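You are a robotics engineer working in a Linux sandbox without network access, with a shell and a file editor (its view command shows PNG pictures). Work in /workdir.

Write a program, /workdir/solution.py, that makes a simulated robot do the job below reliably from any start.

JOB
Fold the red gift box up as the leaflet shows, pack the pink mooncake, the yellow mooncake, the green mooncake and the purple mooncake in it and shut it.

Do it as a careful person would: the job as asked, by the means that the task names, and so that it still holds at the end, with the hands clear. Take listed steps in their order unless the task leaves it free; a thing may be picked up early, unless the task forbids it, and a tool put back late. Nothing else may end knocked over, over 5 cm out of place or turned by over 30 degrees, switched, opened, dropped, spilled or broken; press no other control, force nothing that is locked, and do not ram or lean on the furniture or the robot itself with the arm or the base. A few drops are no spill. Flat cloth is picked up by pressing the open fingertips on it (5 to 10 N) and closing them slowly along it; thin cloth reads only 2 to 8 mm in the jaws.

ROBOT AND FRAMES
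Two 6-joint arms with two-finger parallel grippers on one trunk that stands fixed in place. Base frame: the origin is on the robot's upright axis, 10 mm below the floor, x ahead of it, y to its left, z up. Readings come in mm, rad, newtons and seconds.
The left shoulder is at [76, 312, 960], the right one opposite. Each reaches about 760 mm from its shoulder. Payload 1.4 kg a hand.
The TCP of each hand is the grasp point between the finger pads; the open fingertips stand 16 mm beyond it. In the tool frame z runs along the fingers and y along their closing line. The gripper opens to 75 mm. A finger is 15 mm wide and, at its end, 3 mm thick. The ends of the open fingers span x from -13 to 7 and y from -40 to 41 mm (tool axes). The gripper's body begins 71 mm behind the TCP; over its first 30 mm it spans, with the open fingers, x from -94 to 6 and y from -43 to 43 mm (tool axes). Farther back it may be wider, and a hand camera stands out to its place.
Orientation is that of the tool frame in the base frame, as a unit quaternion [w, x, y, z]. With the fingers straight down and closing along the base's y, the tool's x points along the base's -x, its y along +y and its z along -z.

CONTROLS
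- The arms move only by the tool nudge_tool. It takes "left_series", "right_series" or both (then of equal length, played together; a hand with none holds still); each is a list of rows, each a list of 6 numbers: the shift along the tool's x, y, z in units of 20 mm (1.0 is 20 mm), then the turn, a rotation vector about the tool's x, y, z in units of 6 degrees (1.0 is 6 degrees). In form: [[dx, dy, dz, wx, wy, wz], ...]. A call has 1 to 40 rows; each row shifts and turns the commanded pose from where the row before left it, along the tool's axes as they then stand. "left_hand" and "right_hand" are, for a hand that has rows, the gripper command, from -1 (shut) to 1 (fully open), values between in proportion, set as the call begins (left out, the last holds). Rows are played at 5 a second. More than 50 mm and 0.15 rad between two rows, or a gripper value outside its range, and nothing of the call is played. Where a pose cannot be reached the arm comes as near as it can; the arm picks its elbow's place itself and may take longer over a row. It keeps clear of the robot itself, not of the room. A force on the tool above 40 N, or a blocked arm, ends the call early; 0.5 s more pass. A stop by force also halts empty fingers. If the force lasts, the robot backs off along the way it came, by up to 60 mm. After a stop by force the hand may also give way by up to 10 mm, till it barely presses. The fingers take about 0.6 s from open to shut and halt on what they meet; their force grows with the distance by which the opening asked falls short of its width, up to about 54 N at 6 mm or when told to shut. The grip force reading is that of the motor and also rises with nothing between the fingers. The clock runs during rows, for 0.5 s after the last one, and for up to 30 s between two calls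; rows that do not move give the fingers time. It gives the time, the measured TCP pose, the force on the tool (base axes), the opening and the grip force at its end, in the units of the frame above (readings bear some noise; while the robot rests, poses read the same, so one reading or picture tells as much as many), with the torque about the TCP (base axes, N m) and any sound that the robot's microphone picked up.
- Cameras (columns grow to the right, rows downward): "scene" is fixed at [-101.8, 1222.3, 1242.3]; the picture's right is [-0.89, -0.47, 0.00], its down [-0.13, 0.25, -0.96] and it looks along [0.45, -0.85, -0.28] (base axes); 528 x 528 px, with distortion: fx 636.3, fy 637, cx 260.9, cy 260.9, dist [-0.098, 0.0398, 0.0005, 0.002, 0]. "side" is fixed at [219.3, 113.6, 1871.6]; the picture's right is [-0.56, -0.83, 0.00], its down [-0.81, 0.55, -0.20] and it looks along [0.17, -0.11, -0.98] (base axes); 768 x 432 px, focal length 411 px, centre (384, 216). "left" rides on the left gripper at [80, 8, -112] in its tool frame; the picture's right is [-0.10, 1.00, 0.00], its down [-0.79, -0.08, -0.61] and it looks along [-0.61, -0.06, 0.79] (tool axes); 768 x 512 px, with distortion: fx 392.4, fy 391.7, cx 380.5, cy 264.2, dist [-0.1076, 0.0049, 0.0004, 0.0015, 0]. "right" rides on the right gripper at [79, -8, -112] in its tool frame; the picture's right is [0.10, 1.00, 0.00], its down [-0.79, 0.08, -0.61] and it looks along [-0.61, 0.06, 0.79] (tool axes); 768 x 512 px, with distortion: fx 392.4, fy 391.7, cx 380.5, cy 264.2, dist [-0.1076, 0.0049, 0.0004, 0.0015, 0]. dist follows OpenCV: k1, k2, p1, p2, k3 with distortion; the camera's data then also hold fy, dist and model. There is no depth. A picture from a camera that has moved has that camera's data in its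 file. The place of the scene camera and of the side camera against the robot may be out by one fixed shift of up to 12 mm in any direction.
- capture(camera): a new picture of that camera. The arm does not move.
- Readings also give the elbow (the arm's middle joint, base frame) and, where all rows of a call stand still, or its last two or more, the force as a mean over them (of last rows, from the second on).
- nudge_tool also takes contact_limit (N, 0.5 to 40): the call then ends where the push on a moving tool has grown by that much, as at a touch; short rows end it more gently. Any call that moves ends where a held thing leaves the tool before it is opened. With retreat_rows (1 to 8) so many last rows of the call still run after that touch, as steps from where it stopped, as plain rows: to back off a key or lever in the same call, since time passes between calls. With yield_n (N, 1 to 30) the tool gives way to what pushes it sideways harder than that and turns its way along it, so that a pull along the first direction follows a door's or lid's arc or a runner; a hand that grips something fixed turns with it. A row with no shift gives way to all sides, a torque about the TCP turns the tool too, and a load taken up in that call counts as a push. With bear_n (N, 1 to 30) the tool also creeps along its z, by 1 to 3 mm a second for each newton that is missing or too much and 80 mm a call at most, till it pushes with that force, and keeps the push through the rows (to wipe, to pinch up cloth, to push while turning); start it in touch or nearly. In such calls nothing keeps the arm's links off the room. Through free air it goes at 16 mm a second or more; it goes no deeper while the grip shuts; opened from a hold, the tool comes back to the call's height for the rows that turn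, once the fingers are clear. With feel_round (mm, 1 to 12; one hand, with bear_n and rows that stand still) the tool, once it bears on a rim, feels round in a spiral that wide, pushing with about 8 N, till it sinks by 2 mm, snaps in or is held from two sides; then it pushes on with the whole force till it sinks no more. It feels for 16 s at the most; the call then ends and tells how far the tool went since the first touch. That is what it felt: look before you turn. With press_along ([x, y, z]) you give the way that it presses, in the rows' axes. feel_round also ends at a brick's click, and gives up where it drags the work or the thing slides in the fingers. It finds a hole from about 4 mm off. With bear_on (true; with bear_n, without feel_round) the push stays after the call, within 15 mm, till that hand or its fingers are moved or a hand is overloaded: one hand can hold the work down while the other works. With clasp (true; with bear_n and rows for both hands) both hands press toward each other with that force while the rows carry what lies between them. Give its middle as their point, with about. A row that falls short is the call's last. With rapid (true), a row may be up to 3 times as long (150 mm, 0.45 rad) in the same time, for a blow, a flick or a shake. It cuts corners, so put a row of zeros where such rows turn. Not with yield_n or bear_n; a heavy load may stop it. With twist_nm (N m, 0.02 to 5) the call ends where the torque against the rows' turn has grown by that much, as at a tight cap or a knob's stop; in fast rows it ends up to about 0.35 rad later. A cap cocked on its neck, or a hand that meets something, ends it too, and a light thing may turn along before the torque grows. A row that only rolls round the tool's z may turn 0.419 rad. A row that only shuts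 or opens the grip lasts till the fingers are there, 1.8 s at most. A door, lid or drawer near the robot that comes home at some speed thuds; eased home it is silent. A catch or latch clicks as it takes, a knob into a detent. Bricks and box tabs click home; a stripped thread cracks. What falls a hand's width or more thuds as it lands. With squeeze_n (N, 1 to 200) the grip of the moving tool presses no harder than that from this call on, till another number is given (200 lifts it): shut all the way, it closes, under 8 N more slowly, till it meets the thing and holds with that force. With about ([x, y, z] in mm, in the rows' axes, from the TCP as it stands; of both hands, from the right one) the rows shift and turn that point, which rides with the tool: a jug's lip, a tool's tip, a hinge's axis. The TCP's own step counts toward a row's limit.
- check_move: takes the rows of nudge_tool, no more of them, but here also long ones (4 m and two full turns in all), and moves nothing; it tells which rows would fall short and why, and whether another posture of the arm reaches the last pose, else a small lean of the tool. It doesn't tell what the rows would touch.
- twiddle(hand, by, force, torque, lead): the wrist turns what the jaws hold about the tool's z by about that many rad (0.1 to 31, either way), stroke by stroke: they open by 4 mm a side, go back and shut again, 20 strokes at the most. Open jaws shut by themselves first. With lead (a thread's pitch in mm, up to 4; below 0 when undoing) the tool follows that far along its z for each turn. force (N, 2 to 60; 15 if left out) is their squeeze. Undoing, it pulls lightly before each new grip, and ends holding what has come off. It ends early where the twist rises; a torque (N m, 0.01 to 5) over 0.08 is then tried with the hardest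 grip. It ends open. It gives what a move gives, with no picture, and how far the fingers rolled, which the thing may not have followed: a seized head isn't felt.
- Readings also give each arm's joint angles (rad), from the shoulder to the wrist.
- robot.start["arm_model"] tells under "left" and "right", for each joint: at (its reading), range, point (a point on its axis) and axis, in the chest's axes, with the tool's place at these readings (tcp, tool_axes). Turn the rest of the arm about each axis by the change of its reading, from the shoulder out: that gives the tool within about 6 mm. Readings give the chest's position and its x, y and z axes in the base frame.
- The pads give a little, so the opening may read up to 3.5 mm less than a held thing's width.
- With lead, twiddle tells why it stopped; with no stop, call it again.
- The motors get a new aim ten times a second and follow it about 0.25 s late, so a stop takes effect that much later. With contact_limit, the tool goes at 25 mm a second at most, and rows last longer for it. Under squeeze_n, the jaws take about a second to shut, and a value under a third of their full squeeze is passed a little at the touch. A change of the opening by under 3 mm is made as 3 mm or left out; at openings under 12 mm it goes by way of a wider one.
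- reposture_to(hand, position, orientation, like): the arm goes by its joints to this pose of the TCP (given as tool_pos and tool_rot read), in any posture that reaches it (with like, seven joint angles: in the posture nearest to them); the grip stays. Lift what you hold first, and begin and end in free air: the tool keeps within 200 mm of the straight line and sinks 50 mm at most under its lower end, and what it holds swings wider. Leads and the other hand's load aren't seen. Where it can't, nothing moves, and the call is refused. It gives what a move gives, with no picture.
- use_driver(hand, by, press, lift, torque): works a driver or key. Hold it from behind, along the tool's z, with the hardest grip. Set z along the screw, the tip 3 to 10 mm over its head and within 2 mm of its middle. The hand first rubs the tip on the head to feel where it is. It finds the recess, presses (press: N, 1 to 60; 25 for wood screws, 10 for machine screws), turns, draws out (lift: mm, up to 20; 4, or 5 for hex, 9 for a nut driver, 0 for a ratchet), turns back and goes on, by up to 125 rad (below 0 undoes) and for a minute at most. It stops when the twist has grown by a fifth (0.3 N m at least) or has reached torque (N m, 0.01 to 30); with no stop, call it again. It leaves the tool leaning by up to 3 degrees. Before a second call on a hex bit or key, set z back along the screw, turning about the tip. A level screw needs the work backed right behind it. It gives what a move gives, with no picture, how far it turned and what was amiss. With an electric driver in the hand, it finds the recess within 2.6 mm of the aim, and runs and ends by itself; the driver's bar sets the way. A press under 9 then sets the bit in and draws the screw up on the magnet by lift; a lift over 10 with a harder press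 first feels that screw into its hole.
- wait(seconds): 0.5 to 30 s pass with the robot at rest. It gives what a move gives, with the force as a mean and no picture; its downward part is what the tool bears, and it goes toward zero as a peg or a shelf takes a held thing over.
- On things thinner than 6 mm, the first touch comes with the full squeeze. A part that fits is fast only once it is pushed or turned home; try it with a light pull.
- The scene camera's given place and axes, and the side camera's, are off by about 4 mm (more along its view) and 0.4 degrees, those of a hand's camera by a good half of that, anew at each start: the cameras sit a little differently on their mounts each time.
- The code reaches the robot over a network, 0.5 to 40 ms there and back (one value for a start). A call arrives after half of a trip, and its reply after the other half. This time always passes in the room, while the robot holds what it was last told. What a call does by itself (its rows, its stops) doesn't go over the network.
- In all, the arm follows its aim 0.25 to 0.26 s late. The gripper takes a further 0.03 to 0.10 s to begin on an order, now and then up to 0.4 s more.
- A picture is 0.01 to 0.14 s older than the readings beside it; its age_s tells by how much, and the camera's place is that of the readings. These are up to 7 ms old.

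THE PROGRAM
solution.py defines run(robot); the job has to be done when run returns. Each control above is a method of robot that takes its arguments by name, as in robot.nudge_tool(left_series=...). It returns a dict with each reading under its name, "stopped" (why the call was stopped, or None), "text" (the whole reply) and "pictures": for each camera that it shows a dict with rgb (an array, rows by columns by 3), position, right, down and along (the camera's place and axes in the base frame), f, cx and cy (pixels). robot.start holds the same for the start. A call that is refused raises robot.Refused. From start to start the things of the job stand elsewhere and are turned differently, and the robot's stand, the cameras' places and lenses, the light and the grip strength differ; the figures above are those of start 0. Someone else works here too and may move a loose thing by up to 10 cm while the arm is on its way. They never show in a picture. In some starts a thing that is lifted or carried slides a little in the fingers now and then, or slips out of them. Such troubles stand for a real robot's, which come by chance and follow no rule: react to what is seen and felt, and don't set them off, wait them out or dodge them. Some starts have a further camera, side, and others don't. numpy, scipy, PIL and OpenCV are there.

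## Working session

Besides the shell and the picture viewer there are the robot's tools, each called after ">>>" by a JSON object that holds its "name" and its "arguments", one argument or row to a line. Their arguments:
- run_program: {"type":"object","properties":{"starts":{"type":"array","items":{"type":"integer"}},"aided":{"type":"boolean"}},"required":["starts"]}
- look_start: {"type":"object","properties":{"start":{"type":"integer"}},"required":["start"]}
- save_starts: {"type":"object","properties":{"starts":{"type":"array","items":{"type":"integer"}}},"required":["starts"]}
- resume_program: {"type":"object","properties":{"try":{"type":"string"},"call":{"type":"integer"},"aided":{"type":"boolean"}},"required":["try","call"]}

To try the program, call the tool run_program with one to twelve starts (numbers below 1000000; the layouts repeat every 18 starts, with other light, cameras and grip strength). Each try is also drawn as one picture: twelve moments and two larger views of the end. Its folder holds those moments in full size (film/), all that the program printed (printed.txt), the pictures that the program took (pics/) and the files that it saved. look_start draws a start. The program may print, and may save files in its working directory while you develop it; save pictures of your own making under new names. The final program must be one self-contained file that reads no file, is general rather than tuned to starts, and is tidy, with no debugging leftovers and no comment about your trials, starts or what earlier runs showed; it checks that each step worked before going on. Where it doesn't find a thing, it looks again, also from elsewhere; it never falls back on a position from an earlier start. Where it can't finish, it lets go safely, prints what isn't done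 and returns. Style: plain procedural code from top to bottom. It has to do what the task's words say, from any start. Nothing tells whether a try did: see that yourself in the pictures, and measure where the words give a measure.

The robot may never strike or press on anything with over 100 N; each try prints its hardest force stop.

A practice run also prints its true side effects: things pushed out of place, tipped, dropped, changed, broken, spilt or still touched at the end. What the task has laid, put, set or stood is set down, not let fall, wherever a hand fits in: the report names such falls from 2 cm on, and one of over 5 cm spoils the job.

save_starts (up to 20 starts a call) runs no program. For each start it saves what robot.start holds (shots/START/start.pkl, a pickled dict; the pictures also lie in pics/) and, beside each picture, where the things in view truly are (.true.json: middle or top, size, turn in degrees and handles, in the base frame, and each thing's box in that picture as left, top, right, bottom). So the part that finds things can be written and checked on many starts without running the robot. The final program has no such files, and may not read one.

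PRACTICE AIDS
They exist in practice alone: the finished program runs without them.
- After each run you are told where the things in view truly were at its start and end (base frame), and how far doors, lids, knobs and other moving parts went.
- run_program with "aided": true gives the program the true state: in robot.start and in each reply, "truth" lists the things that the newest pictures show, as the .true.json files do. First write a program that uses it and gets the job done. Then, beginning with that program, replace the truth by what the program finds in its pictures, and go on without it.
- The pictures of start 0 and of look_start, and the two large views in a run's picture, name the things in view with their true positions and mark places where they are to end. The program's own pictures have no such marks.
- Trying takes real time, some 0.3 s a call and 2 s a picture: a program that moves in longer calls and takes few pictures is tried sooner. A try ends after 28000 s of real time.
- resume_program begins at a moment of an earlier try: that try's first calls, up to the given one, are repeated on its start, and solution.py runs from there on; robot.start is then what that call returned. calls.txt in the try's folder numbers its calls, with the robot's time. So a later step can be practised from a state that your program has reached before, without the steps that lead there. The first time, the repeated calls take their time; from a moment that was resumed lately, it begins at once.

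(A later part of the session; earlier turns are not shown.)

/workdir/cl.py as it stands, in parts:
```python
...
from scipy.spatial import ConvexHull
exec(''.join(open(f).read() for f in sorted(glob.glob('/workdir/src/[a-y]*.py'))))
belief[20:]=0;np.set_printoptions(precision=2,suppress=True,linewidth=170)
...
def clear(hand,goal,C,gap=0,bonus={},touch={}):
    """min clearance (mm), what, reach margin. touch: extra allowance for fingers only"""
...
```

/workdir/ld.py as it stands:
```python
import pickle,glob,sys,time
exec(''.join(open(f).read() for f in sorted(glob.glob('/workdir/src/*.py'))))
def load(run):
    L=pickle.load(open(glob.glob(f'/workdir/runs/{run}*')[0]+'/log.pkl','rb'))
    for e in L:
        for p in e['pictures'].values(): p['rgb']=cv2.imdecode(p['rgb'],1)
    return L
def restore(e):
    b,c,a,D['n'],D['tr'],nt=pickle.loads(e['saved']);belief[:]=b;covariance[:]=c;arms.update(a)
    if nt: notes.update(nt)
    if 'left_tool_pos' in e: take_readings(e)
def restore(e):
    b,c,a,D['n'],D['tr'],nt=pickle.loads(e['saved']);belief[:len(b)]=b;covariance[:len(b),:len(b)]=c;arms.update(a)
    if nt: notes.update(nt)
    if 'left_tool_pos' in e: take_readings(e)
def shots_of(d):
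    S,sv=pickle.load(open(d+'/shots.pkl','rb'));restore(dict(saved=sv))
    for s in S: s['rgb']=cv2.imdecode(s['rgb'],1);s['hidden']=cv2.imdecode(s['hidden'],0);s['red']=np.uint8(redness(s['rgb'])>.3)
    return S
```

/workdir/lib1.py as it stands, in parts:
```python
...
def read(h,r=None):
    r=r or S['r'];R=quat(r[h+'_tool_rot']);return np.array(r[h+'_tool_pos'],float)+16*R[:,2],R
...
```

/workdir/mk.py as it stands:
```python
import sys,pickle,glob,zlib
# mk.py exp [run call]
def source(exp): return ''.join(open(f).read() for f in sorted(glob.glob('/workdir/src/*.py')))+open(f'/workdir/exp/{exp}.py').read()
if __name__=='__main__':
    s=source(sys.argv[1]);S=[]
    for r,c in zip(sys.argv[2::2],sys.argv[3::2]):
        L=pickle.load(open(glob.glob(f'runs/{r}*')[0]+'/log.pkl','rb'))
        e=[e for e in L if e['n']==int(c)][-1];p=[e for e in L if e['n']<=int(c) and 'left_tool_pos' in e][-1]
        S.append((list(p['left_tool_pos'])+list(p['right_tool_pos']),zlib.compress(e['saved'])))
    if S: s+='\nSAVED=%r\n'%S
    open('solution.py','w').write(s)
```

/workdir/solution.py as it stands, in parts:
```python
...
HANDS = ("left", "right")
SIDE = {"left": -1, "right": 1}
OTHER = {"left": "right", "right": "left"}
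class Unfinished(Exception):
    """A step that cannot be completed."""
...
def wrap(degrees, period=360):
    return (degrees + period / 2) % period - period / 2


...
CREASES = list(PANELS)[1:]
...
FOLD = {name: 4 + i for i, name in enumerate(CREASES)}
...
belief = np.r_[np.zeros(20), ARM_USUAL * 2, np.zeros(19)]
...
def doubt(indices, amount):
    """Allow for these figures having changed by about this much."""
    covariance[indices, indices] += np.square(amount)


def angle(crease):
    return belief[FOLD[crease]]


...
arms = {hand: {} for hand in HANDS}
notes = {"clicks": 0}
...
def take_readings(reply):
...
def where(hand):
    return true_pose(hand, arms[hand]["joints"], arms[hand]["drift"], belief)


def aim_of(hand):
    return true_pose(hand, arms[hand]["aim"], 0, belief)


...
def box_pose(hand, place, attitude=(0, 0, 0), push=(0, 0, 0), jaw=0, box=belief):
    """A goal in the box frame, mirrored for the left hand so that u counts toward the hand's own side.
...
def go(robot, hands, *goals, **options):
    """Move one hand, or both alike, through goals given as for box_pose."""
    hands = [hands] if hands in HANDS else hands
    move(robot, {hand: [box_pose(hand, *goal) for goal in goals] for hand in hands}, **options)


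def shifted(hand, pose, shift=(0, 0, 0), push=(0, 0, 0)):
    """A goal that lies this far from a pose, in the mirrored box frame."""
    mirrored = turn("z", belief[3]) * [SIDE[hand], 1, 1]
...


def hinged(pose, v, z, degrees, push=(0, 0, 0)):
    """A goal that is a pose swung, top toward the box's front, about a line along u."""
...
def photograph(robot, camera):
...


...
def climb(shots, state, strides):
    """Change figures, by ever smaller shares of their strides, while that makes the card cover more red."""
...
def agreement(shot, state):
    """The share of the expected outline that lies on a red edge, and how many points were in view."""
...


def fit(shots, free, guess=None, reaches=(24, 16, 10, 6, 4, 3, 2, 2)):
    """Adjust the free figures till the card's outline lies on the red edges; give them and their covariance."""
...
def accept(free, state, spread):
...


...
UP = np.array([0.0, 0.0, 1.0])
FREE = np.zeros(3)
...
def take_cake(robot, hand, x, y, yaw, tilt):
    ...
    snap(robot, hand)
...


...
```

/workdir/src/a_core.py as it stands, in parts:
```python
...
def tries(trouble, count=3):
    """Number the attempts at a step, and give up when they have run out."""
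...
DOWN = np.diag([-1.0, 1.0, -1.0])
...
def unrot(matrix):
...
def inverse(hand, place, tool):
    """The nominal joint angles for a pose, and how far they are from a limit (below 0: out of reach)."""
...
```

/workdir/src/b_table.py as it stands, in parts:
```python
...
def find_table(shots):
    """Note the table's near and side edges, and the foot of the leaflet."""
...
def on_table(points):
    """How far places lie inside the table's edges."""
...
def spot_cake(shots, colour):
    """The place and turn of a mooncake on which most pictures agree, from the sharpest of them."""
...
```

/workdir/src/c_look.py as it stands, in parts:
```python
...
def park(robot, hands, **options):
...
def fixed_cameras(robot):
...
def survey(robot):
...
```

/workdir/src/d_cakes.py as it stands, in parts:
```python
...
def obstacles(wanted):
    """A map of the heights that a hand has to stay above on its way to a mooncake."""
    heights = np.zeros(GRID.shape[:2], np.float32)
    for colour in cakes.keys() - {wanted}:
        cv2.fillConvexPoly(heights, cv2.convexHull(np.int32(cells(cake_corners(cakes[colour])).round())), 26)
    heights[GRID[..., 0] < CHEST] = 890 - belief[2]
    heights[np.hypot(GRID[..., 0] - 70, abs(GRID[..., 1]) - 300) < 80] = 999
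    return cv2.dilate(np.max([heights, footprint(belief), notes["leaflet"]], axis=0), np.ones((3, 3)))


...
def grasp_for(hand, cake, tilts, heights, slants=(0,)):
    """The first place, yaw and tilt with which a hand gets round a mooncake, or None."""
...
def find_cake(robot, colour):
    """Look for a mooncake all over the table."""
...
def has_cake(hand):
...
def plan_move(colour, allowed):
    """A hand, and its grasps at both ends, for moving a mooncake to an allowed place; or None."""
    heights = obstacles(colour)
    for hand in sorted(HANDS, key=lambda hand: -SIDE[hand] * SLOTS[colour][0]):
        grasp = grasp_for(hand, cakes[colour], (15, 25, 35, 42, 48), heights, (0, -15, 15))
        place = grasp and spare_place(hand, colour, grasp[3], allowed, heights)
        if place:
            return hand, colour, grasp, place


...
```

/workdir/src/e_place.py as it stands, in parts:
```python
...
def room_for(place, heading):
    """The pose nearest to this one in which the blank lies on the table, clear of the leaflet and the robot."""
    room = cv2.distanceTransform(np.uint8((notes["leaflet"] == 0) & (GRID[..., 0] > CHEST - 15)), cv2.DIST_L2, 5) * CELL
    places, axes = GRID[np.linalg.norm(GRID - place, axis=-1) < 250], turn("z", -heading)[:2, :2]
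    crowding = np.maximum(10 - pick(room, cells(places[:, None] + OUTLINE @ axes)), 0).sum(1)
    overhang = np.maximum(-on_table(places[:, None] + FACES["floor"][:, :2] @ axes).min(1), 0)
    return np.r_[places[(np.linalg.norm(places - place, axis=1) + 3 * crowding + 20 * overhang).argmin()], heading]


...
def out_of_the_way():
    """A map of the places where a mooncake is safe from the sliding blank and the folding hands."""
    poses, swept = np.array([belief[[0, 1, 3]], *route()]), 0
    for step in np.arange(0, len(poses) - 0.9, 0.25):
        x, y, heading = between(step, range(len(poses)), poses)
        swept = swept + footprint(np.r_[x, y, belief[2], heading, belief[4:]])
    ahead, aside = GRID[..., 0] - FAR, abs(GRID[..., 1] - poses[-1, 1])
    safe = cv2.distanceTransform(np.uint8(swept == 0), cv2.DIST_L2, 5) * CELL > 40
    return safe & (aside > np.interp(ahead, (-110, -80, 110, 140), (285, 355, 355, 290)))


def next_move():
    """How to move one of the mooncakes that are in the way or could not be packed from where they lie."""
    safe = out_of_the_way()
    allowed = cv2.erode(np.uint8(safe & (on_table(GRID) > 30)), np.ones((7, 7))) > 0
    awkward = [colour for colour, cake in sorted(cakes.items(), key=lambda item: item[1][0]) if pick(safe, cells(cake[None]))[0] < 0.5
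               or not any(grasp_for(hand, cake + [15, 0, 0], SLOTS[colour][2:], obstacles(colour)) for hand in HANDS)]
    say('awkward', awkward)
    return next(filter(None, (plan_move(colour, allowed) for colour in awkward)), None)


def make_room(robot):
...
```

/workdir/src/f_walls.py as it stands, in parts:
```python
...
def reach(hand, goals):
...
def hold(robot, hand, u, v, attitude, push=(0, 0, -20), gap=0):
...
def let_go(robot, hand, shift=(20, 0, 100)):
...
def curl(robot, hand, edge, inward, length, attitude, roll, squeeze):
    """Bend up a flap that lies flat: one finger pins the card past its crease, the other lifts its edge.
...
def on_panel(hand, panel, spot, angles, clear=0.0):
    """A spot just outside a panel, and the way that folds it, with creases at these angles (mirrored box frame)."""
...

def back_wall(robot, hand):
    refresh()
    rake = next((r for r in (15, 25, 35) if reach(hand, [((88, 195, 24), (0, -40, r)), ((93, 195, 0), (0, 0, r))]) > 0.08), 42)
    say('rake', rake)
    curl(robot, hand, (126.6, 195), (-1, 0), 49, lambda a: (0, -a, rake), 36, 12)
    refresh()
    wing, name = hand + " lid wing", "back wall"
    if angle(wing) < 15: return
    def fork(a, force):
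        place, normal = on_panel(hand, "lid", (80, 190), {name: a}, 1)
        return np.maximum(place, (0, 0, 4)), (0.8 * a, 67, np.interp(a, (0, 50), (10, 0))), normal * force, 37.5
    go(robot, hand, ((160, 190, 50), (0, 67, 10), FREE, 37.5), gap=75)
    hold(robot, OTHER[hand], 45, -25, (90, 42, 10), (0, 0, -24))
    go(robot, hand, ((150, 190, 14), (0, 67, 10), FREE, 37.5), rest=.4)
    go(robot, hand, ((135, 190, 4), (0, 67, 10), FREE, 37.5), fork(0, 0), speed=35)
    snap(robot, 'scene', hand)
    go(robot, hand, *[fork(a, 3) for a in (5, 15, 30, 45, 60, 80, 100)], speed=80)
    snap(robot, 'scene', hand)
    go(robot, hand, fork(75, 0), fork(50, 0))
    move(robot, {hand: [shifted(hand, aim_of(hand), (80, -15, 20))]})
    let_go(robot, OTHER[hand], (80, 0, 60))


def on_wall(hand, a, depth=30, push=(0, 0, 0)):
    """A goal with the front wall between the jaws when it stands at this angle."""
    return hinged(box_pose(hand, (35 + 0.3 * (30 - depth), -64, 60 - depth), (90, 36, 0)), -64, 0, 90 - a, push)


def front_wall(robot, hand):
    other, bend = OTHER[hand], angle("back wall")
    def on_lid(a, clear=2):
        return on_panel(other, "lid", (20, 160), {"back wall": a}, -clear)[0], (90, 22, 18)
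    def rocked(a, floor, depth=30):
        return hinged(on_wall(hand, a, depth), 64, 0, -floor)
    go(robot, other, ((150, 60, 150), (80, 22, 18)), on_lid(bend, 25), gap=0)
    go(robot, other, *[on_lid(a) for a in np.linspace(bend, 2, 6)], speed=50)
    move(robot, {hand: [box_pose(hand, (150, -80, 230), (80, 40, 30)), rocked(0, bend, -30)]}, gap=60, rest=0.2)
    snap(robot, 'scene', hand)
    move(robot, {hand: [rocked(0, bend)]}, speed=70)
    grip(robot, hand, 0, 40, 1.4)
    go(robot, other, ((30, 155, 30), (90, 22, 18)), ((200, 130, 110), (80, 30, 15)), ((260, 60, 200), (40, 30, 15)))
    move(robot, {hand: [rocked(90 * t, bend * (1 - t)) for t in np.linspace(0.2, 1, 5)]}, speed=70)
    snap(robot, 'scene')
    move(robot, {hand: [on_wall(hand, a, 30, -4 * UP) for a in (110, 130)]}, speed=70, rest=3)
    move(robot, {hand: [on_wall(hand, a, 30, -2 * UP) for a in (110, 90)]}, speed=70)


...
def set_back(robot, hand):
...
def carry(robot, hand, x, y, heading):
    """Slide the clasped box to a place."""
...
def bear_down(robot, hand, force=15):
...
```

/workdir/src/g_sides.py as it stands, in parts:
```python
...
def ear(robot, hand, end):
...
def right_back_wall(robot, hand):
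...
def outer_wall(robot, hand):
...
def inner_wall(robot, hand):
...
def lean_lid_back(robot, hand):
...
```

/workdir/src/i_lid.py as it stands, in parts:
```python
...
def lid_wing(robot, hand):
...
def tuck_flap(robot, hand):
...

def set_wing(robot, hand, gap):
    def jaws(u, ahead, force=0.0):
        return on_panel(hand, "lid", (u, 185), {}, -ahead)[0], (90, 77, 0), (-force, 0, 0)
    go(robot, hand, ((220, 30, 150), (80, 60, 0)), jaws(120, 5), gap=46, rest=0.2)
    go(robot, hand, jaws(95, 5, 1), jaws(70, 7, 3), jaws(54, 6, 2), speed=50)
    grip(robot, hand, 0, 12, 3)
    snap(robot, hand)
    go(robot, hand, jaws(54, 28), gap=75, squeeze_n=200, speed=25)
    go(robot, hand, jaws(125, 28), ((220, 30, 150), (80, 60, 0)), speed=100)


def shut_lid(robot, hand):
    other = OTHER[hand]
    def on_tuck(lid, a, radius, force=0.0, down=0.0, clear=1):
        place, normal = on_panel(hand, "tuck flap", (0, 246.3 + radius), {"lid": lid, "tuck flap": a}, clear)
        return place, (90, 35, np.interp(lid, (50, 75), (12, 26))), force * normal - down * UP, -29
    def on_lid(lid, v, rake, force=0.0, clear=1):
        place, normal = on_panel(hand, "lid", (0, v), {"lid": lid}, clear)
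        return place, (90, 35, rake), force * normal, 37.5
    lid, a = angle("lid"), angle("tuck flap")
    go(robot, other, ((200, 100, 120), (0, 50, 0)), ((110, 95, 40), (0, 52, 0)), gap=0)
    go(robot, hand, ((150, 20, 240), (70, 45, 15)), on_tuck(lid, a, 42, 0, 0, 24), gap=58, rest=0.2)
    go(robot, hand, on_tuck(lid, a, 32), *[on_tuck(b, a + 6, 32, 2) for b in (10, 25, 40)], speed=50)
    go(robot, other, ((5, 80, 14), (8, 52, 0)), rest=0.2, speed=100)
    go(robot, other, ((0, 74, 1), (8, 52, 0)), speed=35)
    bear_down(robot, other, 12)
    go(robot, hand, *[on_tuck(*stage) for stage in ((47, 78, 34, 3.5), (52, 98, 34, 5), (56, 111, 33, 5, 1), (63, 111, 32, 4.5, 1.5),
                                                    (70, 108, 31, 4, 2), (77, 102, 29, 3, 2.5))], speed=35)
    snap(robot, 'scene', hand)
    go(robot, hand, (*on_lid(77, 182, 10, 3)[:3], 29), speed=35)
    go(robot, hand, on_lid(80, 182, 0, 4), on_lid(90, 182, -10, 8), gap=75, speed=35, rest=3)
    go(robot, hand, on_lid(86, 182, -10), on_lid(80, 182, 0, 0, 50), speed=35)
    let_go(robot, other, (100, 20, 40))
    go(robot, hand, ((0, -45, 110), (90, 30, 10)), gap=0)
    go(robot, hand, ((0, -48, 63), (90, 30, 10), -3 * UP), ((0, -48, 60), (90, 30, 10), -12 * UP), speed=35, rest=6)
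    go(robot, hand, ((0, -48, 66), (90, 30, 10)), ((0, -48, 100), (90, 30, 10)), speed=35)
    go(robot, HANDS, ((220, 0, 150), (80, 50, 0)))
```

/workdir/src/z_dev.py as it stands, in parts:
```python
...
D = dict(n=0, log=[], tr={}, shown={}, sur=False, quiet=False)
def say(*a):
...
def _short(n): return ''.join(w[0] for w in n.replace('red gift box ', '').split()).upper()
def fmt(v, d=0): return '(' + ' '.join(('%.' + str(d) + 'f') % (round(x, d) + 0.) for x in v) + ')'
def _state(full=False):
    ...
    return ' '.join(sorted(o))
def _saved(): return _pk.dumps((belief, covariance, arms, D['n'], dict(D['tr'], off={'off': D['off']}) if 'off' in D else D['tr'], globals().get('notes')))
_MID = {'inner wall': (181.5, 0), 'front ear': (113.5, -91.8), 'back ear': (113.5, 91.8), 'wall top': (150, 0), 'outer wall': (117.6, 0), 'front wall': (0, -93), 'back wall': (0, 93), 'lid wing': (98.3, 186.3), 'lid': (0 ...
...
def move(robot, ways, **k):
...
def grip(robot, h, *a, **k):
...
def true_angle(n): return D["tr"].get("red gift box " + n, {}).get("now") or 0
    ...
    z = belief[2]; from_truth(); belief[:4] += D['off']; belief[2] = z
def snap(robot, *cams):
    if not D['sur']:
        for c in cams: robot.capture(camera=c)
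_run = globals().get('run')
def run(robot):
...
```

View /workdir/v/m.png

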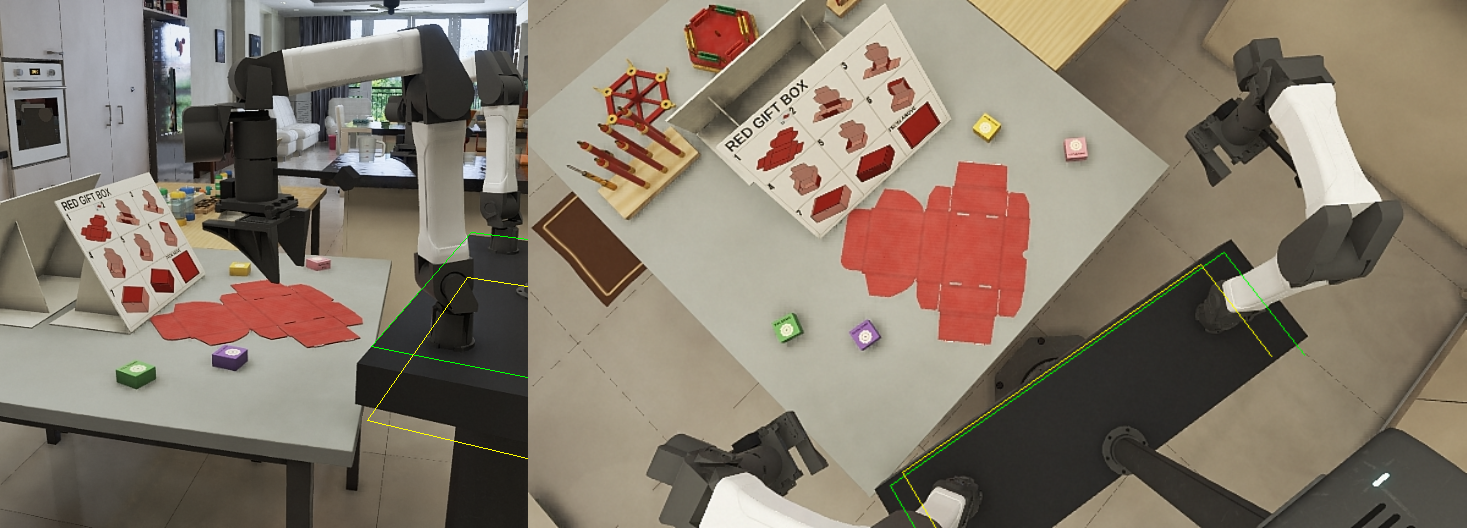

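```bash
cd /workdir && cat > ed.py <<'E'
import glob,re
def rep(a,b,n=1):
    hit=[f for f in sorted(glob.glob('/workdir/src/*.py')) if a in open(f).read()]
    assert len(hit)==1 or n!=1 and hit,(hit,a[:60])
    for f in hit:
        s=open(f).read();assert n!=1 or s.count(a)==1,(s.count(a),a[:60]);open(f,'w').write(s.replace(a,b))
def put(src):
    """replace whole functions by name"""
    for m in re.finditer(r'^def (\w+)\(.*?(?=^def |\Z)',src,re.S|re.M):
        pat=re.compile(r'^def %s\(.*?(?=^\S|\Z)'%m.group(1),re.S|re.M)
        hit=[f for f in sorted(glob.glob('/workdir/src/[a-y]*.py')) if pat.search(open(f).read())];assert len(hit)==1,m.group(1)
        s=open(hit[0]).read();open(hit[0],'w').write(pat.sub(lambda _:m.group(0).rstrip()+'\n\n\n',s,1))
def drop(name):
    pat=re.compile(r'^def %s\(.*?(?=^\S|\Z)'%name,re.S|re.M)
    for f in sorted(glob.glob('/workdir/src/[a-y]*.py')):
        s=open(f).read();open(f,'w').write(pat.sub('',s,1))
def show(*names):
    s=''.join(open(f).read() for f in sorted(glob.glob('/workdir/src/[a-y]*.py')))
    for n in names: print(re.search(r'^def %s\(.*?(?=^\S|\Z)'%n,s,re.S|re.M).group(0).rstrip())
if __name__=='__main__':
    import sys;show(*sys.argv[1:])
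E
python3 - <<'E'
from ed import *
rep('heights[GRID[..., 0] < CHEST] = 890','heights[(GRID[..., 0] < CHEST) & (abs(GRID[..., 1]) < 445)] = 890')
rep('(15, 25, 35, 42, 48), heights','(15, 25, 35, 42, 48, -10), heights')
rep('''    ahead, aside = GRID[..., 0] - FAR, abs(GRID[..., 1] - poses[-1, 1])''','''    ahead, left = GRID[..., 0] - FAR, GRID[..., 1] - poses[-1, 1]''')
rep('''    return safe & (aside > np.interp(ahead, (-110, -80, 110, 140), (285, 355, 355, 290)))''','''    marks = (-110, -80, 110, 140)
    return safe & ((left > np.interp(ahead, marks, (285, 350, 350, 235))) | (-left > np.interp(ahead, marks, (285, 350, 350, 285))))''')
rep('''    allowed = cv2.erode(np.uint8(safe & (on_table(GRID) > 30)), np.ones((7, 7))) > 0''','''    allowed = cv2.erode(np.uint8(safe & (on_table(GRID) > 30) & (cv2.dilate(notes["leaflet"], np.ones((17, 17))) == 0)), np.ones((7, 7))) > 0''')
rep('cake + [15, 0, 0]','cake + [5, 0, 0]')
rep('CHEST - 15','CHEST - 35')
rep('return np.r_[places[(np.linalg.norm(places - place, axis=1)','return np.r_[places[(np.linalg.norm((places - place) * [1.5, 1], axis=1)')
open('src/c_look.py','a').write('''def find_things(robot):
    shots = survey(robot)
    find_table(shots)
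    for colour in SLOTS:
        cakes[colour] = spot_cake(shots, colour)
        if cakes[colour] is None:
            find_cake(robot, colour)


def stand_by(robot, hands):
    """Take hands to either side of the box, where their cameras see it."""
    middle = np.r_[np.clip(belief[0], 340, 430), np.clip(belief[1], -130, 130), belief[2], -90]
    move(robot, {hand: [box_pose(hand, (245, 10, 185), (80, 45, 0), box=middle)] for hand in hands}, speed=200, rest=0.2, gap=0, squeeze_n=200)


def look(robot, expected={}, slid=4):
    """Bring the box's place and creases up to date; those that were worked on are expected at these angles."""
    stand_by(robot, [hand for hand in HANDS if hand != notes["holder"]])
    shots = [photograph(robot, camera) for camera in (*HANDS, *fixed_cameras(robot))]
    worked, free = [FOLD[name] for name in expected], np.r_[0, 1, 3:20]
    belief[worked] = list(expected.values())
    doubt([0, 1, 3], [slid, slid, slid / 2])
    doubt([FOLD[name] for name in CREASES if angle(name) > 5 or name == "lid"], 4)
    doubt(worked, 20)
    guess = climb(shots, belief, {0: 2 * slid, 1: 2 * slid, 3: slid / 2} | dict.fromkeys(worked, 15))
    results = [fit(shots, free, start, (10, 6, 4, 3, 2, 2)) for start in (belief, guess)]
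    accept(free, *max(results, key=lambda result: sum(agreement(shot, result[0])[0] for shot in shots)))
    return shots


''')
put('''def back_wall(robot, hand):
    """Raise the lid and back wall as one, on a finger slid in under the lid's bent wing."""
    def fork(a, force):
        place, normal = on_panel(hand, "lid", (80, 190), {"back wall": a}, 1)
        return np.maximum(place, (0, 0, 4)), (0.8 * a, 67, np.interp(a, (0, 50), (10, 0))), normal * force, 37.5
    go(robot, hand, ((160, 190, 50), (0, 67, 10), FREE, 37.5), gap=75)
    hold(robot, OTHER[hand], 45, -25, (90, 42, 10), (0, 0, -24))
    go(robot, hand, ((150, 190, 14), (0, 67, 10), FREE, 37.5), rest=0.4)
    go(robot, hand, ((135, 190, 4), (0, 67, 10), FREE, 37.5), fork(0, 0), speed=35)
    go(robot, hand, *[fork(a, 3) for a in (5, 15, 30, 45, 60, 80, 100)], speed=80, rest=2)
    go(robot, hand, fork(75, 0), fork(50, 0))
    move(robot, {hand: [shifted(hand, aim_of(hand), (80, -15, 20))]})
    let_go(robot, OTHER[hand], (80, 0, 60))
def on_wall(hand, a, depth=30, push=(0, 0, 0)):
    """A goal with the front wall between the jaws when it stands at this angle."""
    return hinged(box_pose(hand, (42 + 0.3 * (30 - depth), -64, 60 - depth), (90, 36, 0)), -64, 0, 90 - a, push)
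def has_card(hand):
    return 1 < arms[hand]["gap"] < 5
def front_wall(robot, hand):
    """Rock the blank up by pressing its lid flat, pinch the raised front wall, and bend it while lowering it."""
    other, bend = OTHER[hand], angle("back wall")
    def on_lid(a, clear=2):
        return on_panel(other, "lid", (20, 160), {"back wall": a}, -clear)[0], (90, 22, 18)
    def rocked(a, floor, depth=30):
        return hinged(on_wall(hand, a, depth), 64, 0, -floor)
    go(robot, other, ((150, 60, 150), (80, 22, 18)), on_lid(bend, 25), gap=0)
    go(robot, other, *[on_lid(a) for a in np.linspace(bend, 2, 6)], speed=50)
    move(robot, {hand: [box_pose(hand, (150, -80, 230), (80, 40, 30)), rocked(0, bend - 3, -30)]}, gap=60, rest=0.2)
    move(robot, {hand: [rocked(0, bend - 3)]}, speed=70)
    grip(robot, hand, 0, 40, 1.4)
    if not has_card(hand):
        move(robot, {hand: [rocked(0, bend, -40), box_pose(hand, (150, -80, 230), (80, 40, 30))]}, gap=60, squeeze_n=200)
        go(robot, other, on_lid(bend / 2), on_lid(bend, 25), speed=50)
        return
    go(robot, other, ((30, 155, 30), (90, 22, 18)), ((200, 130, 110), (80, 30, 15)), ((260, 60, 200), (40, 30, 15)))
    move(robot, {hand: [rocked(90 * t, (bend - 3) * (1 - t)) for t in np.linspace(0.2, 1, 5)]}, speed=70)
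    move(robot, {hand: [on_wall(hand, a, 30, -4 * UP) for a in (110, 130)]}, speed=70, rest=3)
    move(robot, {hand: [on_wall(hand, a, 30, -2 * UP) for a in (110, 90)]}, speed=70)
    notes["holder"] = hand
def clasp(robot, hand):
    """Have this hand, or none, hold the box down by its front wall."""
    holder = notes["holder"]
    if hand not in (holder, None):
        attitude, v = (90, 36, 0), on_panel(hand, "front wall", (42, -115), {})[0][1]
        go(robot, hand, ((75, v - 10, 130), attitude), ((44, v, 70), attitude), gap=45, speed=200, rest=0.2)
        go(robot, hand, ((42, (v - 130) / 3, 30), attitude), speed=70)
        go(robot, hand, ((42, -64, 30), attitude), gap=0, squeeze_n=25, rest=1.2)
        if not has_card(hand):
            raise Unfinished("the front wall could not be held")
        belief[FOLD["front wall"]] = 90
    if holder not in (hand, None):
        pose = where(holder)
        move(robot, {holder: [shifted(holder, pose, 2 * UP)]})
        move(robot, {holder: [shifted(holder, pose, 2 * UP)]}, gap=45, squeeze_n=200, rest=0.2)
        move(robot, {holder: [shifted(holder, pose, way) for way in (55 * UP, (60, -15, 100), (150, 0, 130))]})
    notes["holder"] = hand
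    if hand:
        bear_down(robot, hand)
'''.replace('def has_card','    \n#HC\n def has_card') if 0 else '''def back_wall(robot, hand):
    """Raise the lid and back wall as one, on a finger slid in under the lid's bent wing."""
    def fork(a, force):
        place, normal = on_panel(hand, "lid", (80, 190), {"back wall": a}, 1)
        return np.maximum(place, (0, 0, 4)), (0.8 * a, 67, np.interp(a, (0, 50), (10, 0))), normal * force, 37.5
    go(robot, hand, ((160, 190, 50), (0, 67, 10), FREE, 37.5), gap=75)
    hold(robot, OTHER[hand], 45, -25, (90, 42, 10), (0, 0, -24))
    go(robot, hand, ((150, 190, 14), (0, 67, 10), FREE, 37.5), rest=0.4)
    go(robot, hand, ((135, 190, 4), (0, 67, 10), FREE, 37.5), fork(0, 0), speed=35)
    go(robot, hand, *[fork(a, 3) for a in (5, 15, 30, 45, 60, 80, 100)], speed=80, rest=2)
    go(robot, hand, fork(75, 0), fork(50, 0))
    move(robot, {hand: [shifted(hand, aim_of(hand), (80, -15, 20))]})
    let_go(robot, OTHER[hand], (80, 0, 60))
def on_wall(hand, a, depth=30, push=(0, 0, 0)):
    """A goal with the front wall between the jaws when it stands at this angle."""
    return hinged(box_pose(hand, (42 + 0.3 * (30 - depth), -64, 60 - depth), (90, 36, 0)), -64, 0, 90 - a, push)
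def front_wall(robot, hand):
    """Rock the blank up by pressing its lid flat, pinch the raised front wall, and bend it while lowering it."""
    other, bend = OTHER[hand], angle("back wall")
    def on_lid(a, clear=2):
        return on_panel(other, "lid", (20, 160), {"back wall": a}, -clear)[0], (90, 22, 18)
    def rocked(a, floor, depth=30):
        return hinged(on_wall(hand, a, depth), 64, 0, -floor)
    go(robot, other, ((150, 60, 150), (80, 22, 18)), on_lid(bend, 25), gap=0)
    go(robot, other, *[on_lid(a) for a in np.linspace(bend, 2, 6)], speed=50)
    move(robot, {hand: [box_pose(hand, (150, -80, 230), (80, 40, 30)), rocked(0, bend - 3, -30)]}, gap=60, rest=0.2)
    move(robot, {hand: [rocked(0, bend - 3)]}, speed=70)
    grip(robot, hand, 0, 40, 1.4)
    if not has_card(hand):
        move(robot, {hand: [rocked(0, bend, -40), box_pose(hand, (150, -80, 230), (80, 40, 30))]}, gap=60, squeeze_n=200)
        go(robot, other, on_lid(bend / 2), on_lid(bend, 25), speed=50)
        return
    go(robot, other, ((30, 155, 30), (90, 22, 18)), ((200, 130, 110), (80, 30, 15)), ((260, 60, 200), (40, 30, 15)))
    move(robot, {hand: [rocked(90 * t, (bend - 3) * (1 - t)) for t in np.linspace(0.2, 1, 5)]}, speed=70)
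    move(robot, {hand: [on_wall(hand, a, 30, -4 * UP) for a in (110, 130)]}, speed=70, rest=3)
    move(robot, {hand: [on_wall(hand, a, 30, -2 * UP) for a in (110, 90)]}, speed=70)
    notes["holder"] = hand
def clasp(robot, hand):
    """Have this hand, or none, hold the box down by its front wall."""
    holder = notes["holder"]
    if hand not in (holder, None):
        attitude, v = (90, 36, 0), on_panel(hand, "front wall", (42, -115), {})[0][1]
        go(robot, hand, ((75, v - 10, 130), attitude), ((44, v, 70), attitude), gap=45, speed=200, rest=0.2)
        go(robot, hand, ((42, (v - 130) / 3, 30), attitude), speed=70)
        go(robot, hand, ((42, -64, 30), attitude), gap=0, squeeze_n=25, rest=1.2)
        if not has_card(hand):
            raise Unfinished("the front wall could not be held")
        belief[FOLD["front wall"]] = 90
    if holder not in (hand, None):
        pose = where(holder)
        move(robot, {holder: [shifted(holder, pose, 2 * UP)]})
        move(robot, {holder: [shifted(holder, pose, 2 * UP)]}, gap=45, squeeze_n=200, rest=0.2)
        move(robot, {holder: [shifted(holder, pose, way) for way in (55 * UP, (60, -15, 100), (150, 0, 130))]})
    notes["holder"] = hand
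    if hand:
        bear_down(robot, hand)
''')
drop('unclasp')
rep('def front_wall(','''def has_card(hand):
    return 1 < arms[hand]["gap"] < 5


def front_wall(''')
open('src/f_walls.py','a').write('''def raise_back(robot):
    for _ in tries("the back wall did not rise", 5):
        if angle("back wall") > 32:
            return
        if angle("right lid wing") < 12:
            rake = next((r for r in (25, 35) if reach("right", [((88, 195, 24), (0, -40, r)), ((93, 195, 0), (0, 0, r))]) > 0.08), 42)
            curl(robot, "right", (126.6, 195), (-1, 0), 49, lambda a: (0, -a, rake), 36, 12)
            look(robot, {"right lid wing": 20})
        else:
            back_wall(robot, "right")
            look(robot, {"back wall": 48})


def raise_front(robot):
    for _ in tries("the front wall did not rise", 4):
        if angle("front wall") > 45:
            return
        front_wall(robot, "left")
        folded = notes["holder"] is not None
        if folded:
            carry(robot, "left", max(FAR, belief[0]), belief[1] * (abs(belief[1]) > 30), -90)
            clasp(robot, None)
        look(robot, {"front wall": 71 * folded, "back wall": angle("back wall") - 5}, 8)


def stand_back_wall(robot):
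    for attempt in tries("the back wall does not stay up", 4):
        if angle("back wall") > 86 - 4 * attempt:
            return
        set_back(robot, "right")
        look(robot, {"back wall": 90, "left back ear": -15, "right back ear": -15})


''')
open('src/g_sides.py','a').write('''def fold_ears_of(robot, hand):
    clasp(robot, OTHER[hand])
    look(robot)
    for end in ("back", "front"):
        ear(robot, hand, end)
    look(robot, {f"{hand} {end} ear": 82 for end in ("back", "front")})


def fold_ears(robot):
    for hand in HANDS:
        for _ in tries(f"the {hand} ears do not stay in", 4):
            if min(angle(hand + " back ear"), angle(hand + " front ear")) > 60:
                break
            fold_ears_of(robot, hand)


def raise_sides(robot):
    for hand in HANDS[::-1]:
        for attempt in tries(f"the {hand} side wall did not rise", 4):
            if angle(hand + " outer wall") > 32:
                break
            if attempt:
                fold_ears_of(robot, hand)
            clasp(robot, OTHER[hand])
            outer_wall(robot, hand)
            look(robot, {hand + " outer wall": 49, "back wall": angle("back wall") - 4})


def lock_sides(robot):
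    for hand in HANDS:
        for _ in tries(f"the {hand} wall's tabs did not click into their slots", 2):
            if hand in notes["done"]:
                break
            clasp(robot, OTHER[hand])
            if hand == "right":
                lean_lid_back(robot, hand)
                look(robot, {"lid": -15})
            if angle("back wall") < 85:
                right_back_wall(robot, hand)
                look(robot, {"back wall": 87})
            clicks = notes["clicks"]
            inner_wall(robot, hand)
            look(robot, {hand + " outer wall": 90, hand + " wall top": 81, hand + " inner wall": 98})
            if notes["clicks"] > clicks:
                notes["done"].append(hand)


''')
open('src/h_pack.py','w').write('''# ---------------------------------------------------------------- packing

def lay_in(robot, hand, colour):
    """Carry the held mooncake to its place in the box; tell whether it got there."""
    u, v, tilt = SLOTS[colour] * np.array([SIDE[hand], 1, 1])
    place, tool = where(hand)
    v -= (cakes[colour] - place)[:2] @ np.cross(tool[:, 1], UP)[:2]
    attitude = (0, 0, tilt)
    beside = (240, 0, 55), attitude
    move(robot, {hand: [shifted(hand, aim_of(hand), 40 * UP), box_pose(hand, *beside)]}, speed=120)
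    for goals, speed in (([(140, -15, 82), (u, min(v, 15), 82), (u, v, 42)], 120), ([(u, v, 8)], 35)):
        if has_cake(hand):
            go(robot, hand, *[(goal, attitude) for goal in goals], speed=speed, rest=0.2)
    arrived = has_cake(hand)
    grip(robot, hand, 54)
    pose = aim_of(hand)
    move(robot, {hand: [shifted(hand, pose, (0, -4, 34))]}, speed=70)
    move(robot, {hand: [shifted(hand, pose, (0, -12, 80)), box_pose(hand, (200, -20, 120), attitude)]})
    return arrived


def pack(robot):
    clasp(robot, None)
    for colour in SLOTS:
        for _ in tries(f"the {colour} mooncake is not packed", 7):
            if colour not in cakes:
                break
            look(robot)
            hand, heights = "left" if cakes[colour][1] > belief[1] else "right", obstacles(colour)
            grasp = grasp_for(hand, cakes[colour], SLOTS[colour][2] + np.array([0, 4, -4, 8]), heights)
            if grasp is None:
                make_room(robot)
            else:
                go(robot, hand, ((260, 60, 160), (20, 10, 20)), speed=200)
                if take_cake(robot, hand, colour, grasp):
                    if lay_in(robot, hand, colour):
                        del cakes[colour]
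                    else:
                        find_cake(robot, colour)


''')
s=open('src/i_lid.py').read().lstrip().replace('def set_wing(robot, hand, gap)','def set_wing(robot, hand)')
s=s[:s.index('    go(robot, hand, ((0, -45, 110), (90, 30, 10)), gap=0)')]+'''

def press_lid(robot, hand):
    go(robot, hand, ((60, -45, 150), (90, 30, 10)), ((0, -45, 110), (90, 30, 10)), gap=0)
    go(robot, hand, ((0, -48, 63), (90, 30, 10), -3 * UP), ((0, -48, 60), (90, 30, 10), -12 * UP), speed=35, rest=6)
    go(robot, hand, ((0, -48, 66), (90, 30, 10)), ((0, -48, 100), (90, 30, 10)), speed=35)


def fold_lid_flaps(robot):
    for hand in HANDS:
        wing = hand + " lid wing"
        clasp(robot, OTHER[hand])
        look(robot)
        for _ in tries("the lid's flaps do not stay folded", 7):
            if angle(wing) < 40:
                lid_wing(robot, hand)
                look(robot, {wing: 55, "lid": 0})
            elif hand == "right" and angle("tuck flap") < 35:
                tuck_flap(robot, hand)
                look(robot, {"tuck flap": 49, "lid": 0})
            elif angle(wing) < 82:
                set_wing(robot, hand)
                look(robot, {wing: 98, "lid": 0})
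            else:
                break
    clasp(robot, None)


def shut(robot):
    look(robot)
    for _ in tries("the lid is not shut", 2):
        if angle("back wall") + angle("lid") > 175:
            return
        if angle("lid") > 70:
            press_lid(robot, "right")
        else:
            shut_lid(robot, "right")
        look(robot, {"lid": 90, "tuck flap": 90})


'''
open('src/i_lid.py','w').write(s)
open('src/y_run.py','w').write('''# ---------------------------------------------------------------- the job

STEPS = {"finding the things": find_things, "laying the blank ready": lay_ready, "raising the back wall": raise_back,
         "raising the front wall": raise_front, "standing the back wall upright": stand_back_wall,
         "folding the ears in": fold_ears, "raising the side walls": raise_sides, "locking the side walls": lock_sides,
         "packing the mooncakes": pack, "folding the lid's flaps": fold_lid_flaps, "shutting the lid": shut}


def withdraw(robot):
    """Open both hands and take them up and away from the box."""
    for hand in HANDS:
        place, tool = where(hand)
        move(robot, {hand: [(place + 2 * UP, tool, FREE)]}, gap=min(arms[hand]["gap"] + 20, 75), squeeze_n=200, rest=0.4)
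        move(robot, {hand: [(place - 50 * tool[:, 2] + rise * UP, tool, FREE) for rise in (15, 60)]}, speed=80)
    notes["holder"] = None


def run(robot):
    take_readings(robot.start)
    for arm in arms.values():
        arm.update(told=arm["read"], aim=arm["joints"], drift=np.zeros(6), push=FREE, mount=np.zeros(3))
    for name, step in STEPS.items():
        step(robot)
    park(robot, HANDS)
''')
s=open('src/z_dev.py').read()
s=s.replace("globals().get('notes')))","dict({k: v for k, v in notes.items() if k != 'leaflet'}, cakes=cakes, lf=_lf())))")
s=s.replace("        if nt: notes.update(nt)\n","        _notes(nt)\n")
s=s.replace("def _saved()",'''def _lf():
    if 'leaflet' in notes and 'lf' not in D: D['lf'] = cv2.imencode('.png', np.uint8(notes['leaflet'] / 2))[1]
    return D.get('lf')
def _notes(nt):
    nt = dict(nt or {}); cakes.clear(); cakes.update(nt.pop('cakes', {})); lf = nt.pop('lf', None); notes.update(nt)
    if lf is not None: notes['leaflet'] = np.float32(cv2.imdecode(lf, 0)) * 2
def _saved()''')
s=s.replace("def snap(robot, *cams):\n    if not D['sur']:","def snap(robot, *cams):\n    if D.get('snap'):")
s=s.replace("_run = globals().get('run')",'''def truth_state():
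    t = D['tr']['red gift box']; st = belief.copy(); st[[0, 1, 3]] = *t['centre'][:2], t['yaw']
    D.setdefault('off', np.r_[belief[:3] - st[:3], wrap(belief[3] - st[3])]); st[:4] += D['off']
    for n in CREASES: st[FOLD[n]] = true_angle(n)
    return st
_look = look
def look(robot, expected={}, slid=4):
    D['log'].append(dict(n=-1, look=(expected, slid), saved=_saved()))
    shots = _look(robot, expected, slid)
    if 'red gift box' not in D['tr']:
        say(D['n'], 'LOOK', fmt([100 * agreement(s, belief)[0] for s in shots]), fmt(belief[[0, 1, 3]]), *['%s=%.0f' % (_short(n), angle(n)) for n in CREASES if abs(angle(n)) > 3]); return shots
    st = truth_state(); e = belief - st; e[3] = wrap(e[3])
    say(D['n'], 'LOOK', fmt([100 * agreement(s, belief)[0] for s in shots]), 'e' + fmt(e[[0, 1, 3]], 1), *['%s=%.0f%+.0f' % (_short(n), true_angle(n), e[FOLD[n]]) for n in CREASES if n in expected or abs(e[FOLD[n]]) > 6])
    if D.get('cheat'):
        bad = np.abs(e[:20]) > np.r_[6, 6, 9, 4, [10] * 16]; belief[:20][bad] = st[:20][bad]
    return shots
def job(robot, last=None):
    for name, step in STEPS.items():
        if name not in notes['done']:
            say(D['n'], 'STEP', name, 't=%.0f' % D['last'].get('t', 0), _state(True)); step(robot); notes['done'].append(name)
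            [e for e in D['log'] if e['n'] == D['n']][-1]['saved'] = _saved()
        if step is last: return
    park(robot, HANDS)''')
open('src/z_dev.py','w').write(s)
s=open('ld.py').read().replace("if nt: notes.update(nt)","_notes(nt)");open('ld.py','w').write(s)
E
cat > exp/j.py <<'E'
def main(robot):
    D['cheat']=1
    job(robot)
E
python3 plan.py; python3 mk.py j; python3 -m pyflakes solution.py 2>/dev/null | head; python3 --version
```

```text
0 pu:l t15 y0 ye:r t42 y7 left [] 2 [350.  15. -90.] 1.4s
1 pu:l t15 y-23 ye:r t25 y-29 gr:r t35 y-23 left [] 2 [ 420. -140.  -90.] 1.7s
2 gr:l t15 y1 pi:r t15 y-22 ye:r t25 y15 left [] 1 [340.   0. -90.] 1.3s
3 pu:l t35 y19 ye:r t42 y-8 left [] 2 [340.   0. -90.] 1.5s
4 ye:r t15 y-44 pi:r t15 y29 pu:l t35 y19 left [] 1 [340.   0. -90.] 1.3s
5 ye:r t15 y-2 pu:l t35 y19 left ['green'] 3 [340.   0. -90.] 1.7s
6 gr:l t15 y-44 pu:l t25 y21 left [] 1 [340.   0. -90.] 1.1s
7 ye:r t15 y12 pu:l t15 y24 gr:l t15 y18 pi:r t15 y-1 left [] 4 [340.   0. 270.] 2.9s
8 pu:l t25 y-3 pi:r t25 y28 gr:l t42 y19 left [] 2 [340.   0. -90.] 1.7s
9 pi:r t15 y-29 left [] 1 [340.   0. -90.] 0.8s
10 ye:r t-10 y48 gr:l t15 y12 pu:l t25 y-17 left [] 1 [340.   0. -90.] 1.3s
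11 pi:r t15 y23 ye:r t15 y-44 left [] 4 [335.   0. -90.] 2.0s
12 pu:l t15 y-3 ye:r t15 y-32 pi:r t15 y16 left [] 1 [340.   0. -90.] 1.2s
13 pu:l t15 y-40 gr:r t48 y-5 left [] 2 [340.   0. -90.] 1.4s
14 gr:l t15 y28 ye:r t15 y32 pu:l t48 y43 left [] 2 [340.   0. -90.] 1.7s
15 gr:l t15 y-18 pi:r t15 y20 pu:l t15 y-13 left [] 1 [340.   0. -90.] 1.2s
16 pu:l t15 y-35 pi:r t15 y-14 gr:l t15 y-16 left [] 1 [340.   0. -90.] 1.2s
17 pi:r t15 y-32 gr:r t25 y-17 pu:r t35 y17 left [] 3 [340.   0. -90.] 2.0s
Python 3.13.15
```

```bash
cd /workdir && cat > fake.py <<'E'
"""kinematic dry run of the whole job: python3 fake.py layout"""
from ld import *
import ld
T=pickle.load(open('truth18.pkl','rb'));W=pickle.load(open('worlds.pkl','rb'))
k=int(sys.argv[1]);t=T[k];ld.say=lambda *a:None;ld.move=ld._move;ld.grip=ld._grip
if k in W: notes.update({a:b for a,b in pickle.loads(W[k])[1].items() if a in('edges','leaflet')})
else: notes.update(edges=(np.array([[1,0],[0,1],[0,-1.]]),np.array([180,-520,-430])),leaflet=np.float32(GRID[...,0]>790)*50)
B=t['red gift box'];belief[:4]=*B['centre'],B['yaw']
for c in SLOTS: q=t[c+' mooncake'];cakes[c]=np.array([*q['centre'][:2],q['yaw']])
for h,a in arms.items():
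    p=(np.array([230,-430*SIDE[h],960.]),DOWN);q=inverse(h,*p)[0];a.update(read=p,told=p,aim=q,joints=q,drift=np.zeros(6),push=FREE,mount=np.zeros(3),gap=75)
ST={};
def caller():
    f=sys._getframe(2)
    while f.f_code.co_name in('go','move','grip','<dictcomp>'): f=f.f_back
    return ST.setdefault(f.f_code.co_name,[0,0,999,0])
class R:
    start={'pictures':{}};Refused=KeyError
    def wait(o,seconds): caller()[0]+=seconds
    def nudge_tool(o,**k):
        r={'stopped':None,'text':'heard: click'};s=caller();s[0]+=.5+max(len(k.get(h+'_series',[])) for h in HANDS)/5;s[3]+=1
        for h,a in arms.items():
            p,Rr=a['told'];V=BODY_POINTS@aim_of(h)[1].T+aim_of(h)[0];s[2]=min(s[2],np.max([V[:,0]-165,V[:,2]-888,abs(V[:,1])-435],0).min())
            r.update({h+'_tool_pos':p-16*Rr[:,2],h+'_tool_rot':np.roll(Rotation.from_matrix(Rr).as_quat(),1),h+'_contact_force':FREE,h+'_wrist_torque':FREE,h+'_finger_gap':(k[h+'_hand']+1)*37.5 if h+'_hand' in k else a['gap']})
        return r
e0=eased
def e1(h,p,Rr,push):
    o=e0(h,p,Rr,push);s=caller();s[1]=max(s[1],np.degrees(np.linalg.norm(unrot(Rr.T@o[1]))));return o
def lk(robot,expected={},*a,**k):
    stand_by(robot,[h for h in HANDS if h!=notes['holder']])
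    for n,a in expected.items(): belief[FOLD[n]]=a
    return []
ld.eased=e1;ld.look=lk;ld.has_card=ld.has_cake=lambda h:True;ld.photograph=lambda *a:None;ld.spot_cake=lambda s,c:cakes[c]
try:
    for n,f in list(STEPS.items())[1:]: f(R())
except Unfinished as e: print('UNFINISHED',n,e)
print(k,'total %.0f s %d calls;'%(sum(s[0] for s in ST.values()),sum(s[3] for s in ST.values())),*['%s e%.0f c%.0f;'%(n,s[1],s[2]) for n,s in ST.items() if s[1]>1 or s[2]<5])
if len(sys.argv)>2: print(*['%s %.0f'%(n,s[0]) for n,s in ST.items()])
E
python3 fake.py 2 1; for k in 0 1 5 13 17; do python3 fake.py $k; done
```

```text
2 total 658 s 289 calls; let_go e0 c2; set_back e4 c114;
stand_by 74 take_cake 62 move_cake 21 park 6 drag 10 curl 10 let_go 9 back_wall 17 hold 12 front_wall 25 carry 2 clasp 63 set_back 13 press_crease 7 bear_down 10 ear 58 outer_wall 36 right_back_wall 10 inner_wall 43 lean_lid_back 12 pack 10 lay_in 47 twist_flap 54 set_wing 23 shut_lid 25
0 total 653 s 286 calls; set_back e4 c111;
1 total 685 s 294 calls; stand_by e7 c91; drag e10 c91; back_wall e12 c149; front_wall e4 c39; set_back e20 c140; ear e16 c62; outer_wall e11 c81; twist_flap e8 c95; set_wing e12 c131;
5 total 670 s 291 calls; stand_by e7 c55; let_go e0 c2; front_wall e0 c1; set_back e4 c116;
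13 total 658 s 286 calls; stand_by e7 c55; move_cake e2 c138; let_go e0 c4; front_wall e0 c-0; set_back e4 c116;
17 total 700 s 299 calls; stand_by e8 c56; take_cake e2 c8; let_go e0 c2; set_back e4 c112;
```

```bash
cd /workdir && python3 mk.py j
```

```text
(no output)
```

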